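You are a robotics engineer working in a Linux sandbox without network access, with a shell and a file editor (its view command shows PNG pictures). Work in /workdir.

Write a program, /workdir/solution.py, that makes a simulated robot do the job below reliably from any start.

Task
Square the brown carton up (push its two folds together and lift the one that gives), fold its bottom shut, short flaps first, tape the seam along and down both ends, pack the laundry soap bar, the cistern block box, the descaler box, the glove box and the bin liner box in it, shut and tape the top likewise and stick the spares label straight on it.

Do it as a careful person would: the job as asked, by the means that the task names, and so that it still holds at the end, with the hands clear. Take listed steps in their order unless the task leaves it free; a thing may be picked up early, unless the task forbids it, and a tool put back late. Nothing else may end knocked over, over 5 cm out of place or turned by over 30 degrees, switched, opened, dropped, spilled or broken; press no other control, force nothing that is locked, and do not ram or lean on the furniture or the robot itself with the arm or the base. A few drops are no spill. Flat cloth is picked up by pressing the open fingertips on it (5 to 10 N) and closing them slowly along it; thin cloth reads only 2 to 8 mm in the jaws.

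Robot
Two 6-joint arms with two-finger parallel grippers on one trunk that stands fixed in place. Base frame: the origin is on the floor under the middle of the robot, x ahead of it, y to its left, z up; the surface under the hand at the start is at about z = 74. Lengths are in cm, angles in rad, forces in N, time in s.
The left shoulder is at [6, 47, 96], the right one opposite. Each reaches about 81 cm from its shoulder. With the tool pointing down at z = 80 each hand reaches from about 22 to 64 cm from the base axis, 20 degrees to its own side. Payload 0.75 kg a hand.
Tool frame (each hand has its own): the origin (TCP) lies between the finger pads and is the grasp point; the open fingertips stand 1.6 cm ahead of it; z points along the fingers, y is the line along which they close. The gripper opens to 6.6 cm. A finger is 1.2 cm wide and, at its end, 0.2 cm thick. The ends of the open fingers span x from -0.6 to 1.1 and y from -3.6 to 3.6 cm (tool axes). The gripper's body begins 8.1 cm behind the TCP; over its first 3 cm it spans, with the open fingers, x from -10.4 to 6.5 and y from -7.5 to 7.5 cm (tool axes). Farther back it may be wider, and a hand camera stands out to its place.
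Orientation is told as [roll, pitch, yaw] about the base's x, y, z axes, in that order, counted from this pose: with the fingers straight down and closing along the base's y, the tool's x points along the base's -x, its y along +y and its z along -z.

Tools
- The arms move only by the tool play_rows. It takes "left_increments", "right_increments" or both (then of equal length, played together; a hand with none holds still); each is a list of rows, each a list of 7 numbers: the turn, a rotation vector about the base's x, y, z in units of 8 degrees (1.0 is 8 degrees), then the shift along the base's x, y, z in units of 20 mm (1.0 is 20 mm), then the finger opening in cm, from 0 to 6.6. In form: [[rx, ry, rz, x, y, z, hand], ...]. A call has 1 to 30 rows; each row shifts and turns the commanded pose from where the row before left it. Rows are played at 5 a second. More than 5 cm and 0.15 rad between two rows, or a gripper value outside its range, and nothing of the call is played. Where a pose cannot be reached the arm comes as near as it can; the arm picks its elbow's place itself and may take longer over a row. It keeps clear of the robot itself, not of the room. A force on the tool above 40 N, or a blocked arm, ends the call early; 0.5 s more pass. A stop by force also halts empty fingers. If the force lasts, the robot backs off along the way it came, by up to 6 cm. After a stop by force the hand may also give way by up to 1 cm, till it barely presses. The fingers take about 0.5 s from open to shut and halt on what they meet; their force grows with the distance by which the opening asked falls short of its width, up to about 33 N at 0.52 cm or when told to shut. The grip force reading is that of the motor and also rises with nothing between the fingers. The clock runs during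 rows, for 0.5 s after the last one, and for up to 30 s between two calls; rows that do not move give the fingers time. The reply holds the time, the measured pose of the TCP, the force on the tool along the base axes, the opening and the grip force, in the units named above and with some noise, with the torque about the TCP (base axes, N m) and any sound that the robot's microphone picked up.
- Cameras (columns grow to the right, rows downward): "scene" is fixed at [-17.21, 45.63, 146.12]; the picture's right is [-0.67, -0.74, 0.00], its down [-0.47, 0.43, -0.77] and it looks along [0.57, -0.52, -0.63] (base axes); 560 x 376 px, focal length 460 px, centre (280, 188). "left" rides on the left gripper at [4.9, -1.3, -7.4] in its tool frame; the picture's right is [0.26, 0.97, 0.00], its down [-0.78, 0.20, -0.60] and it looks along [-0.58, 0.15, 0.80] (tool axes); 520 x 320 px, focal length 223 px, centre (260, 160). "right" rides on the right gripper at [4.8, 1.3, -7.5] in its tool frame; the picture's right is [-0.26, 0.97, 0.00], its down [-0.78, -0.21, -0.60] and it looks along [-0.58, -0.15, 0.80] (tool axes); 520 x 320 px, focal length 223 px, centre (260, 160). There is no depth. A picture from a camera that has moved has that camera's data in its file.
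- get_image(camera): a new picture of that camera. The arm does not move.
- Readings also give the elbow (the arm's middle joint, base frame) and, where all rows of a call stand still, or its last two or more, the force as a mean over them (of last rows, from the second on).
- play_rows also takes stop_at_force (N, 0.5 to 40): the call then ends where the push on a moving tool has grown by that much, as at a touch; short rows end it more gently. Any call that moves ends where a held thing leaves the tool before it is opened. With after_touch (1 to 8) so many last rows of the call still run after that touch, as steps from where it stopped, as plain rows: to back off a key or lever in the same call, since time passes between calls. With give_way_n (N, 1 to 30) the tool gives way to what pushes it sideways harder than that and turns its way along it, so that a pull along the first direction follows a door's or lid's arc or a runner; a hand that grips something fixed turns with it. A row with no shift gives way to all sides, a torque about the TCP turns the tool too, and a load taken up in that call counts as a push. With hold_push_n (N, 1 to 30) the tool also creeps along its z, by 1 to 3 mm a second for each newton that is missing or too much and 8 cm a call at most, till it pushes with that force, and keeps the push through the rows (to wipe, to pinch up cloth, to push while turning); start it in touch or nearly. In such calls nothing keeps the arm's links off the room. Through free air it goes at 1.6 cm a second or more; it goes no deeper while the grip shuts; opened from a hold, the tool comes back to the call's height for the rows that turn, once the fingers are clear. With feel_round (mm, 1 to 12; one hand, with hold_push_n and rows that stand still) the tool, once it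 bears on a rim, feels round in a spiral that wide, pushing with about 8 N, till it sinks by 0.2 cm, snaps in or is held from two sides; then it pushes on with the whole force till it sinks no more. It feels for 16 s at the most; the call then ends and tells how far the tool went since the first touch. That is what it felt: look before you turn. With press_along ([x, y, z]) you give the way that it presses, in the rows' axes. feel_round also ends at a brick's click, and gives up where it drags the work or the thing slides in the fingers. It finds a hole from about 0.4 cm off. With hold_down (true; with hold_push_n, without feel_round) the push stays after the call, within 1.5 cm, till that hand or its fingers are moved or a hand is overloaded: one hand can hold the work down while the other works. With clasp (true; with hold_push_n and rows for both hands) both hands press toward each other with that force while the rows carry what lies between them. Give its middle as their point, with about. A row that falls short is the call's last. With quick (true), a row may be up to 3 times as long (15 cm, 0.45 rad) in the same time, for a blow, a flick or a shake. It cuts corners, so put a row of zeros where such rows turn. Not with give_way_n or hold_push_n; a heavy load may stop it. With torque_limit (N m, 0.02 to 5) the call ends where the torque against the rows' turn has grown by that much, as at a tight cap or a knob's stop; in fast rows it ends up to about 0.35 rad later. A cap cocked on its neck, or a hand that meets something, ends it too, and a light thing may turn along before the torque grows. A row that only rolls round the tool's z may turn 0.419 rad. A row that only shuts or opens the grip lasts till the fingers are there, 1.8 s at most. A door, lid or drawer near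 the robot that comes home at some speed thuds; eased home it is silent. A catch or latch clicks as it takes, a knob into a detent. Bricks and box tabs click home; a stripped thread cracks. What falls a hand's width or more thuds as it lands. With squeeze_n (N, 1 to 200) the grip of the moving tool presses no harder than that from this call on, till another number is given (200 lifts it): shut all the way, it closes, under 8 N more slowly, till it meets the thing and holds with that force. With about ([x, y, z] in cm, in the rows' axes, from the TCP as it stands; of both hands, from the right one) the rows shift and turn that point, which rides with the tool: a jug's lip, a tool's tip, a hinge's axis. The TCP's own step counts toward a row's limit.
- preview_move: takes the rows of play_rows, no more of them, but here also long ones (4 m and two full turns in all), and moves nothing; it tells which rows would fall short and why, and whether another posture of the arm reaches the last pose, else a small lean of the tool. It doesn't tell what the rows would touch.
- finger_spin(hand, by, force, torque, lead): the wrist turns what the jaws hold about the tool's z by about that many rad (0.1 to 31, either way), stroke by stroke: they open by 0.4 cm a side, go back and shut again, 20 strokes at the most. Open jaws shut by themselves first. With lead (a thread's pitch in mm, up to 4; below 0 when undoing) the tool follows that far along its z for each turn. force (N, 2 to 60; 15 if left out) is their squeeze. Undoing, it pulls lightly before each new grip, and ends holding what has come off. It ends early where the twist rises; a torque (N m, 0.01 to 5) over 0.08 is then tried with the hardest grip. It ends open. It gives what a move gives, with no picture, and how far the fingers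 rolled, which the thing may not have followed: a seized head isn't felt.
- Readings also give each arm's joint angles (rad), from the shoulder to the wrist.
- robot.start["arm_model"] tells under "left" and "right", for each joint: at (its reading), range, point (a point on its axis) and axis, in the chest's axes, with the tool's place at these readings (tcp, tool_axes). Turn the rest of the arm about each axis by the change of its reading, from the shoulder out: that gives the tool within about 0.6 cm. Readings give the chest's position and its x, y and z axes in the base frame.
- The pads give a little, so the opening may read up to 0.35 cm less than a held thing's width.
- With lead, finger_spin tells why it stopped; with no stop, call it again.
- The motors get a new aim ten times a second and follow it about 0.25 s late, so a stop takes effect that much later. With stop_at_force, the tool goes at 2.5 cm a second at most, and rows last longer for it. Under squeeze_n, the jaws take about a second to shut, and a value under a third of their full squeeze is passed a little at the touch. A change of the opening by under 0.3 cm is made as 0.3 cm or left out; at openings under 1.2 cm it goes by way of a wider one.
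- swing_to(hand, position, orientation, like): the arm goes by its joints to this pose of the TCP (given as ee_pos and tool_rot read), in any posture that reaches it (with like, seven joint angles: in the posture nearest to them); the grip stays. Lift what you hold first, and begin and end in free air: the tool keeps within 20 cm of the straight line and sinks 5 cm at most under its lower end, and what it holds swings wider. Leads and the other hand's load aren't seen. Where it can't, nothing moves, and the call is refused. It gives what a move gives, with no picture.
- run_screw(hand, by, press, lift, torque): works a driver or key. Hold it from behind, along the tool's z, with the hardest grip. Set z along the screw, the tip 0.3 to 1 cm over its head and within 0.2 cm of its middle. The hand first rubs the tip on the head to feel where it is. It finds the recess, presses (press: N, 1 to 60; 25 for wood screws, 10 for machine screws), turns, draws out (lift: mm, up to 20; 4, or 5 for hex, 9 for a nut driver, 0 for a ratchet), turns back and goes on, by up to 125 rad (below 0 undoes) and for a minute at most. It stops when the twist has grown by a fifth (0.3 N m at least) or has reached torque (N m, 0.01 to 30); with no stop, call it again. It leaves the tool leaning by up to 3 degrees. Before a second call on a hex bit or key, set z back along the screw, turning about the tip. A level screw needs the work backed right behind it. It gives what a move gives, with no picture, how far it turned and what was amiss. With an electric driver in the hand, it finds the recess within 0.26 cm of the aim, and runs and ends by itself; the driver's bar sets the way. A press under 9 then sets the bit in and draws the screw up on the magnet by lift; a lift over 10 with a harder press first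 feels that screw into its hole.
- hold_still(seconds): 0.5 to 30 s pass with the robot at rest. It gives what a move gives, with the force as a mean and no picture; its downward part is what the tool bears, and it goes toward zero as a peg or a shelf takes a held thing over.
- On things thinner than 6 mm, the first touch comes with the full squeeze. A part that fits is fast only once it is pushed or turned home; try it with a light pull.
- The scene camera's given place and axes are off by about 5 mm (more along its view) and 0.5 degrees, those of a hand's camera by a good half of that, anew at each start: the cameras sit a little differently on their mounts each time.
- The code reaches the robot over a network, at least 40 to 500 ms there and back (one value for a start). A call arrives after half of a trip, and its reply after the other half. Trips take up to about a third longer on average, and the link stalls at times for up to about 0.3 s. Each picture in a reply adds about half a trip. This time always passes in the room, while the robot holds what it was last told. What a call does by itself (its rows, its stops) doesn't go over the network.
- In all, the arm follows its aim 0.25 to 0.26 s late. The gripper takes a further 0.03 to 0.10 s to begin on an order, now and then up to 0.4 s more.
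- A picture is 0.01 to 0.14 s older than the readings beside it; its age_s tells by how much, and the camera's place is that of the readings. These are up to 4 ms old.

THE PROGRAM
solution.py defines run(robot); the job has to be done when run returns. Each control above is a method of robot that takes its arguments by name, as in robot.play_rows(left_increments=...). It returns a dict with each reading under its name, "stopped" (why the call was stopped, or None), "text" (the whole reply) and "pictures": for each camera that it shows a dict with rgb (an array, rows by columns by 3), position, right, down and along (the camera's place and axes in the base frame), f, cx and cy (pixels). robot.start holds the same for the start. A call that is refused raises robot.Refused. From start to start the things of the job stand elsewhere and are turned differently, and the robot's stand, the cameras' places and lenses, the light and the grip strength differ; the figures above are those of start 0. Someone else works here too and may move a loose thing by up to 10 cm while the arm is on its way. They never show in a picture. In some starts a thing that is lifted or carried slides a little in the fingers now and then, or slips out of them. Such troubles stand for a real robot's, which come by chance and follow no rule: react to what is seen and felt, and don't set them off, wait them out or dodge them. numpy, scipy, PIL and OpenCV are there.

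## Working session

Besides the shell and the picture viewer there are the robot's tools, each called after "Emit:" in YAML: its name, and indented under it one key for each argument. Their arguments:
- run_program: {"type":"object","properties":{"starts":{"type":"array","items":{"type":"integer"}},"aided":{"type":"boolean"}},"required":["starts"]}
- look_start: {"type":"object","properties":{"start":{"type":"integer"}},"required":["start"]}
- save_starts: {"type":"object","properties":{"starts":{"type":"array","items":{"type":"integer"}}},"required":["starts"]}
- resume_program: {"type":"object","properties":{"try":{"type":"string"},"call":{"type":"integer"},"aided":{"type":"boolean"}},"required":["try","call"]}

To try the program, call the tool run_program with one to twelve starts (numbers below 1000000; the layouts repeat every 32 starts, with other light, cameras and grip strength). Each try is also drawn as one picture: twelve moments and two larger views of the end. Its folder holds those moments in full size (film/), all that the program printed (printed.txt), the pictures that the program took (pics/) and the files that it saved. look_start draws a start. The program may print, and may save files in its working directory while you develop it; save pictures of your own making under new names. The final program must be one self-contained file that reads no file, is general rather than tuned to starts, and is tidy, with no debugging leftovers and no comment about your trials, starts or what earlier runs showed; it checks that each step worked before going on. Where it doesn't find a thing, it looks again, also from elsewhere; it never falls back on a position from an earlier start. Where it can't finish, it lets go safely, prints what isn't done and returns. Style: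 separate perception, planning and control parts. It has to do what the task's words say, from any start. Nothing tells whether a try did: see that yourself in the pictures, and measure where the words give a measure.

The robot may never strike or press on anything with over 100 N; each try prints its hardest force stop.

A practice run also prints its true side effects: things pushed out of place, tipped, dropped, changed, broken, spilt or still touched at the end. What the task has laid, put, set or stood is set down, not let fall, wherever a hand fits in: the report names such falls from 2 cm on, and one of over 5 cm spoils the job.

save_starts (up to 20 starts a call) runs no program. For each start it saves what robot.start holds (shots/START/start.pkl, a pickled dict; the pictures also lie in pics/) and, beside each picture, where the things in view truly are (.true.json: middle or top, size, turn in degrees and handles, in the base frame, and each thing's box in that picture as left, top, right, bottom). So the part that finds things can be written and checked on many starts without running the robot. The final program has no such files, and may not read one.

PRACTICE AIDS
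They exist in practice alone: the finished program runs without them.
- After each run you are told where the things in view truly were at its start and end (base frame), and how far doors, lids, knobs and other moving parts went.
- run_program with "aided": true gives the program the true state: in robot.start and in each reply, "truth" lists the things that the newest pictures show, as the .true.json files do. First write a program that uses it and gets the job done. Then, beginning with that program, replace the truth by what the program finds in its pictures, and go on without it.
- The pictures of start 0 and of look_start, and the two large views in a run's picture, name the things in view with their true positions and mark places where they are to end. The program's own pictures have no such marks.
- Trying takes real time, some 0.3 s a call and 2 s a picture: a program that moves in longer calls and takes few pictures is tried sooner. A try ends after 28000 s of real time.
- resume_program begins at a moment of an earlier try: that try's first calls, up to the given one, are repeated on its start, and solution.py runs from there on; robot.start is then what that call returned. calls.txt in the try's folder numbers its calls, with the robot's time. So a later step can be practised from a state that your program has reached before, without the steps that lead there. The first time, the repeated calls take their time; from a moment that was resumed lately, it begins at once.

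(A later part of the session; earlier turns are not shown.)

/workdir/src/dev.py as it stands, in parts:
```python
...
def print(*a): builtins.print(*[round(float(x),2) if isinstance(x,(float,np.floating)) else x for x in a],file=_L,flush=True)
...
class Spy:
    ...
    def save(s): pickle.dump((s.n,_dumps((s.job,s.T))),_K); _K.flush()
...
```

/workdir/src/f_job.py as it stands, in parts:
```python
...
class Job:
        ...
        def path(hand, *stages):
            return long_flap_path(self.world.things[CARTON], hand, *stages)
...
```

View /workdir/v/a.png

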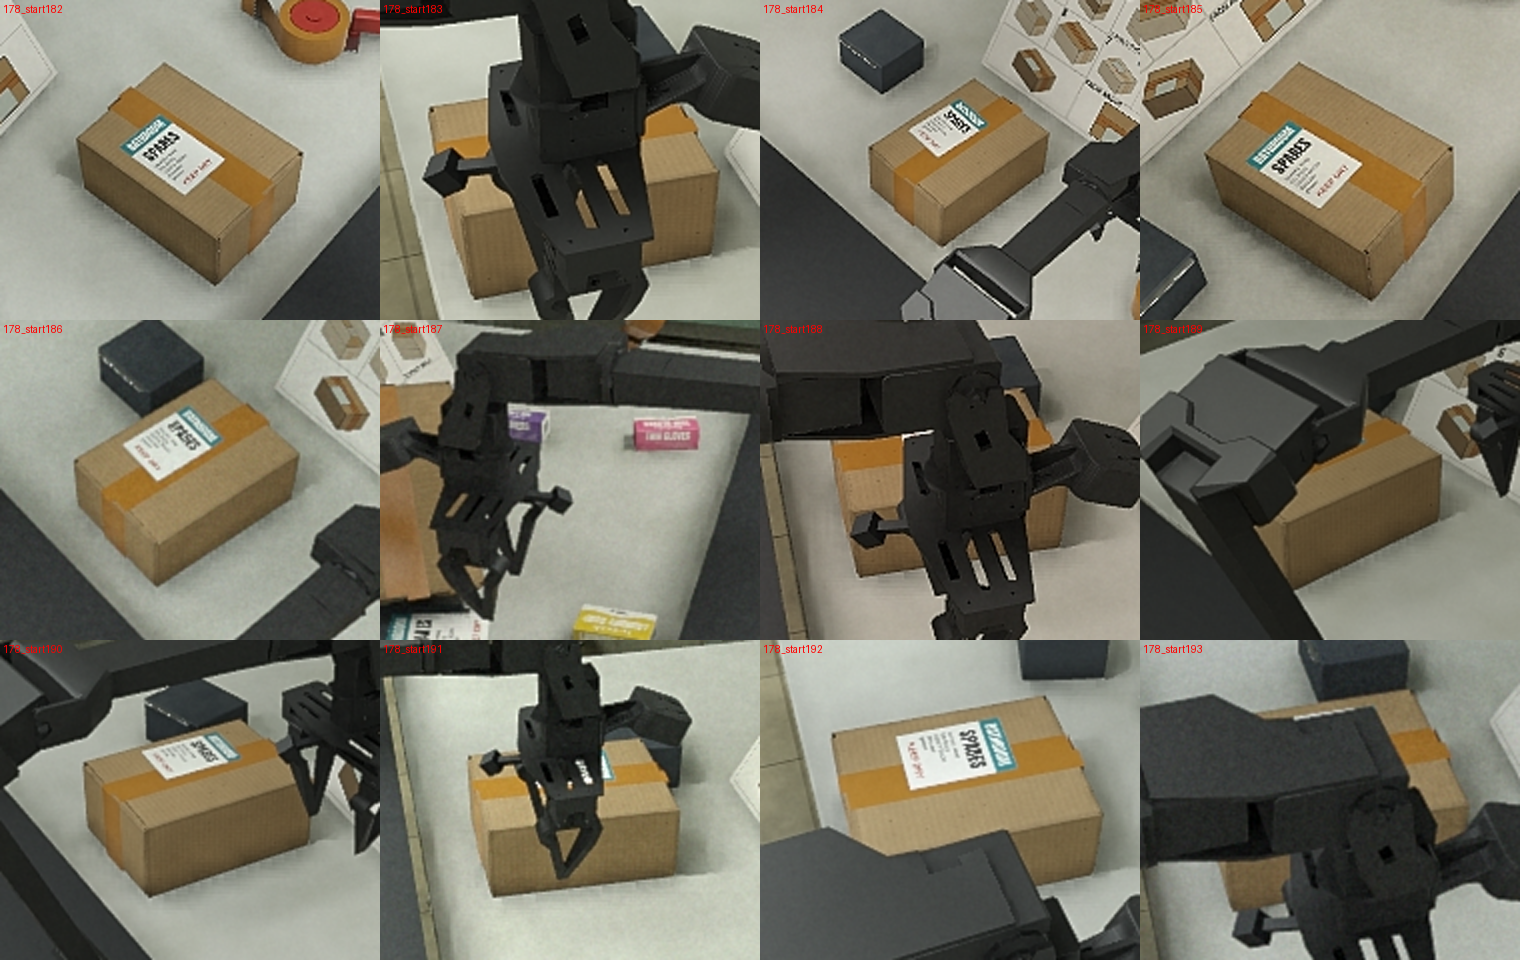

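View /workdir/runs/178_start187/film.png

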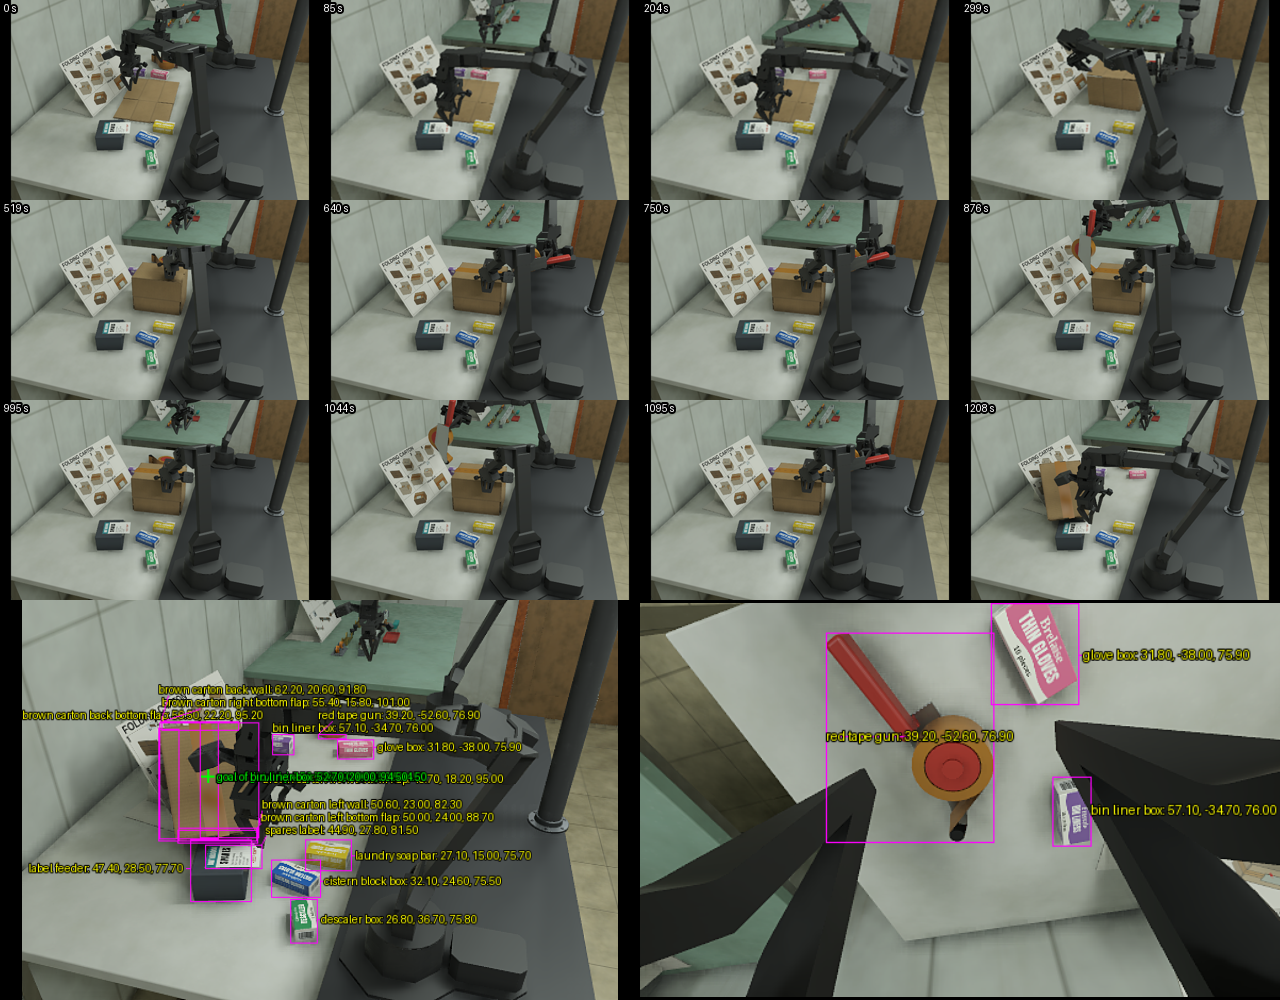

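```bash
cd /workdir; export OMP_NUM_THREADS=1; ls runs/178_start188/film; python3 - <<'E'
import glob,os
from PIL import Image,ImageDraw
def m(fs,out,cols=3):
    W=Image.new('RGB',(520*cols,340*((len(fs)+cols-1)//cols)))
    for i,f in enumerate(fs):
        im=Image.open(f).convert('RGB'); im.thumbnail((520,340)); ImageDraw.Draw(im).text((3,3),f[9:],fill='red'); W.paste(im,(520*(i%cols),340*(i//cols)))
    W.save(out)
fs=[]
for s in (183,188,189,191,193):
    P=sorted(glob.glob(f'runs/178_start{s}/pics/*.png'),key=lambda x:int(os.path.basename(x).split('_')[0])); k=[i for i,p in enumerate(P) if 'scene' in p]
    print(s,[os.path.basename(p) for p in P[-10:]])
    fs+=[P[k[-2]-2],P[k[-2]-1],sorted(glob.glob(f'runs/178_start{s}/film/*'))[-1]]
m(fs,'v/a.png')
m([f'runs/178_start187/pics/{n}.png' for n in '457_scene 461_scene 469_scene 456_right 460_right 468_right 492_right 493_scene 503_right'.split()],'v/b.png')
E
sed -n '/def tape_seam/,/def place_for_label/p' src/f_job.py; sed -n 436,470p runs/178_start187/calls.txt | tr '\n' ';'
```

```text
00_0s.png
01_117s.png
02_306s.png
03_578s.png
04_735s.png
05_964s.png
06_1208s.png
07_1367s.png
08_1523s.png
09_1582s.png
10_1773s.png
11_1814s.png
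183 ['820_right.png', '824_left.png', '826_left.png', '827_scene.png', '830_right.png', '832_right.png', '834_scene.png', '836_right.png', '838_right.png', '839_scene.png']
188 ['764_right.png', '767_left.png', '769_left.png', '770_scene.png', '773_right.png', '775_right.png', '777_scene.png', '779_right.png', '781_right.png', '782_scene.png']
189 ['737_right.png', '740_left.png', '742_left.png', '743_scene.png', '746_right.png', '748_right.png', '750_scene.png', '752_right.png', '754_right.png', '755_scene.png']
191 ['922_right.png', '926_left.png', '928_left.png', '929_scene.png', '932_right.png', '934_right.png', '936_scene.png', '938_right.png', '940_right.png', '941_scene.png']
193 ['750_right.png', '754_left.png', '756_left.png', '757_scene.png', '760_right.png', '762_right.png', '764_scene.png', '766_right.png', '768_right.png', '769_scene.png']
    def tape_seam(self, step_aside, misses):
        """Lay a strip; halfway, the holding hand takes the path that is left in `step_aside`.

        A strip with a gap is laid anew, with the roller a little to one side there; `misses` counts the gaps by stage.
        """
        self.take_gun()
        self.check_gun()
        rim = self.world.things[CARTON].rim
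        self.body.travel("right", taping_path(rim, GUN_IN_TOOL, sum(taping_keys(rim, {}).values(), [])), [GUN])
        for _ in range(3):
            self.check_gun()
            if not alike(self.gun_held, GUN_IN_TOOL, 3, 13):
                raise Setback("the tape gun has slid in the fingers")
            keys = taping_keys(rim, {stage: (0, 0.8, -0.8)[n % 3] for stage, n in misses.items()})
            for stage, stroke in keys.items():
                if stage in ("far half", "near half", "near end"):
                    self.check_gun()
                if stage == "near half" and step_aside:
                    self.body.follow({"left": step_aside.pop()})
                if self.roll(rim, stroke) < LEAST_RIPS.get(stage, -1):
                    break
            else:
                self.body.nudge("left", 7 * Z + 3 * Y)
                return
            caught = np.linalg.norm(self.arm["right"].give) > 3
            self.roll(rim, taping_return(keys, stage))
            if caught:
                raise Setback("the roller has caught on the carton")
            misses[stage] += 1
        raise Setback("the tape does not stick")

    def roll(self, rim, keys):
        """Take the gun through some keys; gives the number of rips heard, or -1 if the tape snapped.

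        The holding hand takes up the roller's push on an end wall.
        """
        hold, along, self.body.heard = self.arm["left"].want, rim.R[:, 0], ""
        for first, *rest in zip(keys, keys[1:]) if keys[0].lean > 45 else [keys]:
            first, self.prised = canted(first, self.prised), self.arm["right"].opening
            paths = {"right": taping_path(rim, self.gun_held, [first] + [canted(key, self.prised) for key in rest])}
            pushes = np.clip([pose.push @ along for pose in paths["right"]], -3, 3)
            if np.abs(pushes).max() > 2:
                paths["left"] = [hold._replace(push=hold.push - push * along - abs(push) * Z) for push in pushes]
            self.body.follow(paths)
        if abs(keys[-1].along) > 14:
            self.body.settle("right")
        return -1 if "snap" in self.body.heard else self.body.heard.count("rip")

    # The label

    def place_for_label(self):
436 1100.8 s play_rows;437 1102.4 s play_rows;438 1104.0 s play_rows;439 1105.1 s play_rows;440 1107.9 s play_rows;441 1111.9 s play_rows;442 1115.7 s play_rows;443 1116.8 s play_rows;444 1118.6 s play_rows;445 1121.2 s play_rows;446 1122.6 s swing_to;447 1128.4 s play_rows;448 1129.5 s play_rows;449 1133.4 s play_rows;450 1137.0 s play_rows;451 1141.0 s play_rows;452 1142.3 s swing_to;453 1147.3 s play_rows;454 1152.1 s play_rows;455 1152.2 s get_image;456 1152.2 s get_image;457 1153.7 s play_rows;458 1159.9 s play_rows;459 1162.3 s play_rows;460 1164.0 s play_rows;461 1169.0 s play_rows;462 1173.5 s play_rows;463 1178.1 s play_rows;464 1178.2 s get_image;465 1180.8 s play_rows;466 1180.8 s get_image;467 1185.9 s play_rows;468 1185.9 s get_image;469 1188.6 s play_rows;470 1188.6 s get_image;
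```

View /workdir/v/a.png

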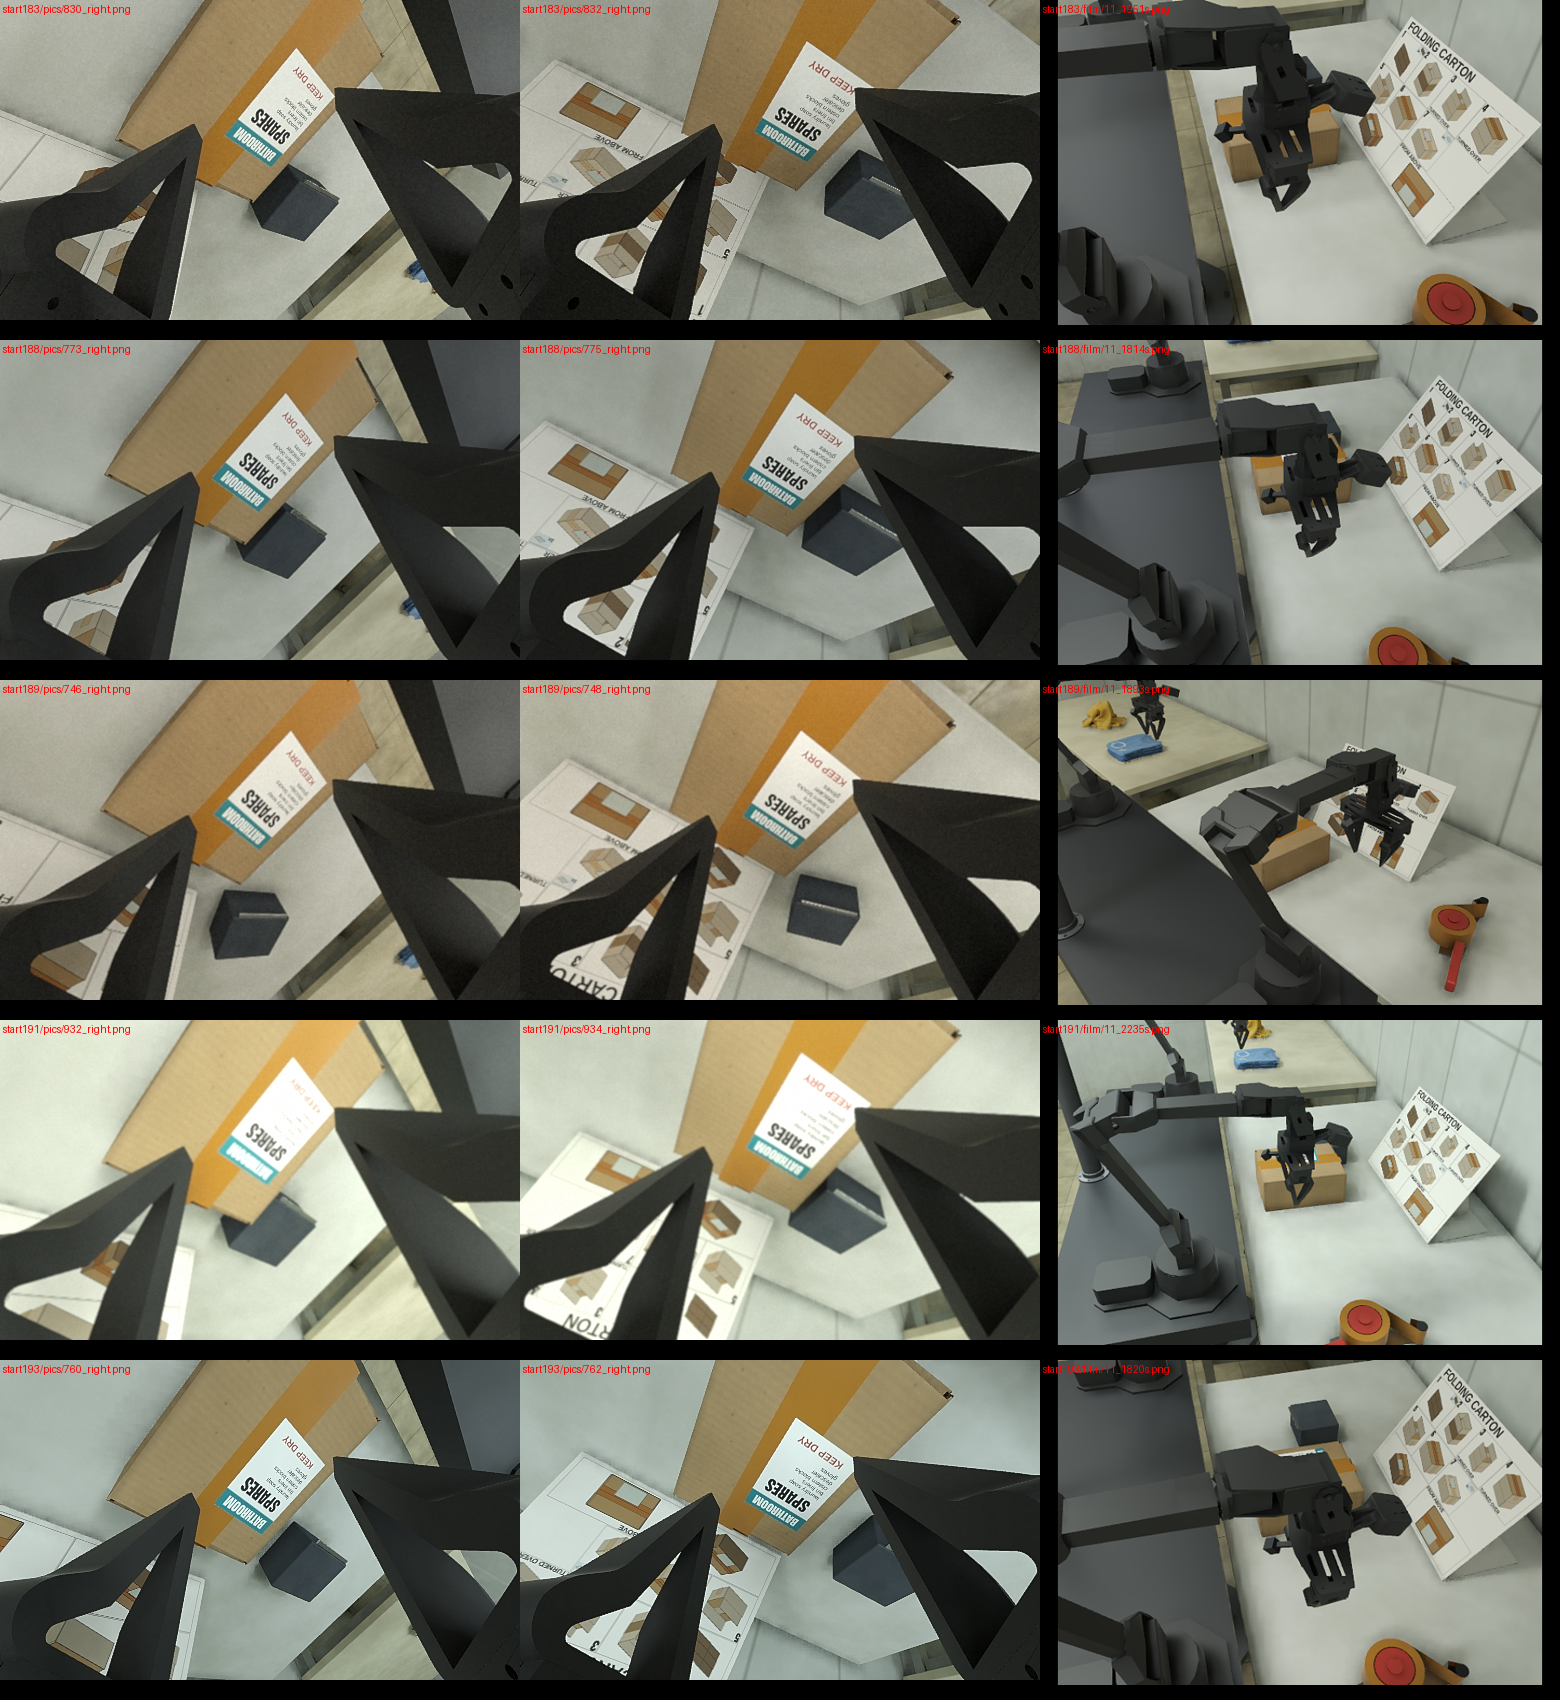

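View /workdir/v/b.png

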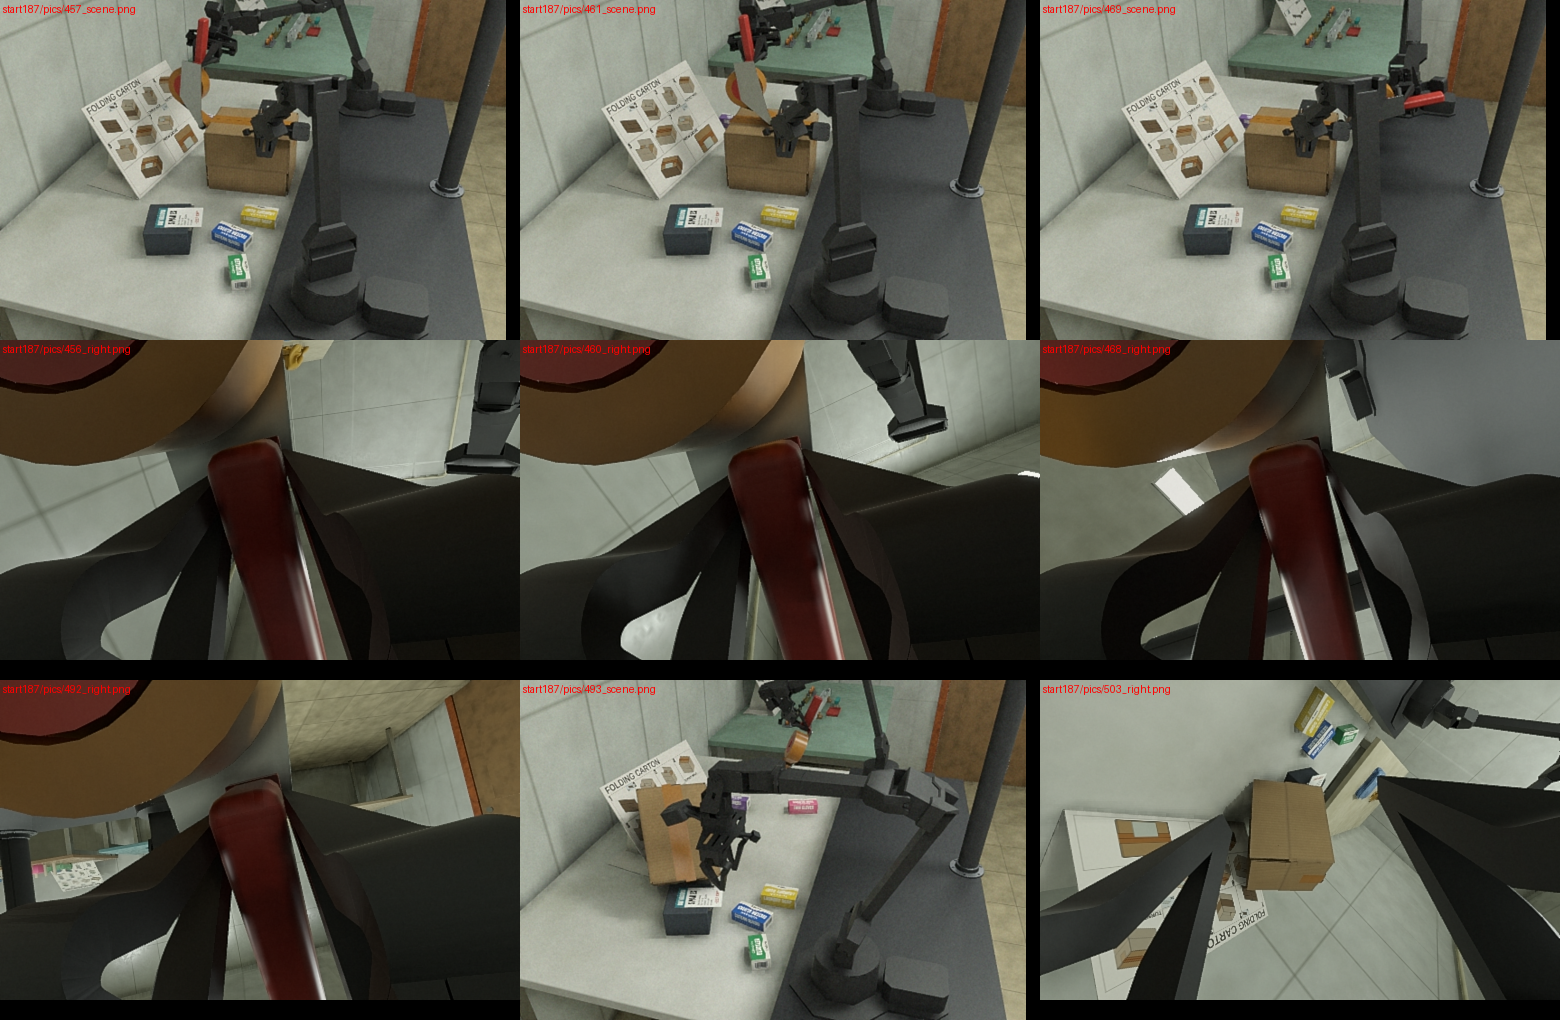

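```bash
cd /workdir; cmp solution.py runs/178_start193/solution.py && echo "identical to the tested file"; python3 -m py_compile solution.py && echo compiles; grep -nE '^(import|from) ' solution.py; grep -nE '\bopen\(|pickle|truth|imwrite|\.save\(|np\.load' solution.py; grep -n 'print(' solution.py; wc -l solution.py
```

```text
identical to the tested file
compiles
6:from collections import namedtuple
7:from contextlib import suppress
8:from copy import copy
9:from functools import partial
10:from itertools import product
12:import cv2
13:import numpy as np
14:from scipy import ndimage, optimize, sparse
15:from scipy.sparse import csgraph
16:from scipy.spatial import KDTree
17:from scipy.spatial.distance import cdist
18:from scipy.spatial.transform import Rotation
2544:                print(f"Trying again: {setback}.")
2571:        print(f"Given up: {failure}. Not done: {'; '.join(name for name, _ in steps)}.")
2575:        print("The carton is packed, taped and labelled.")
2575 solution.py
```

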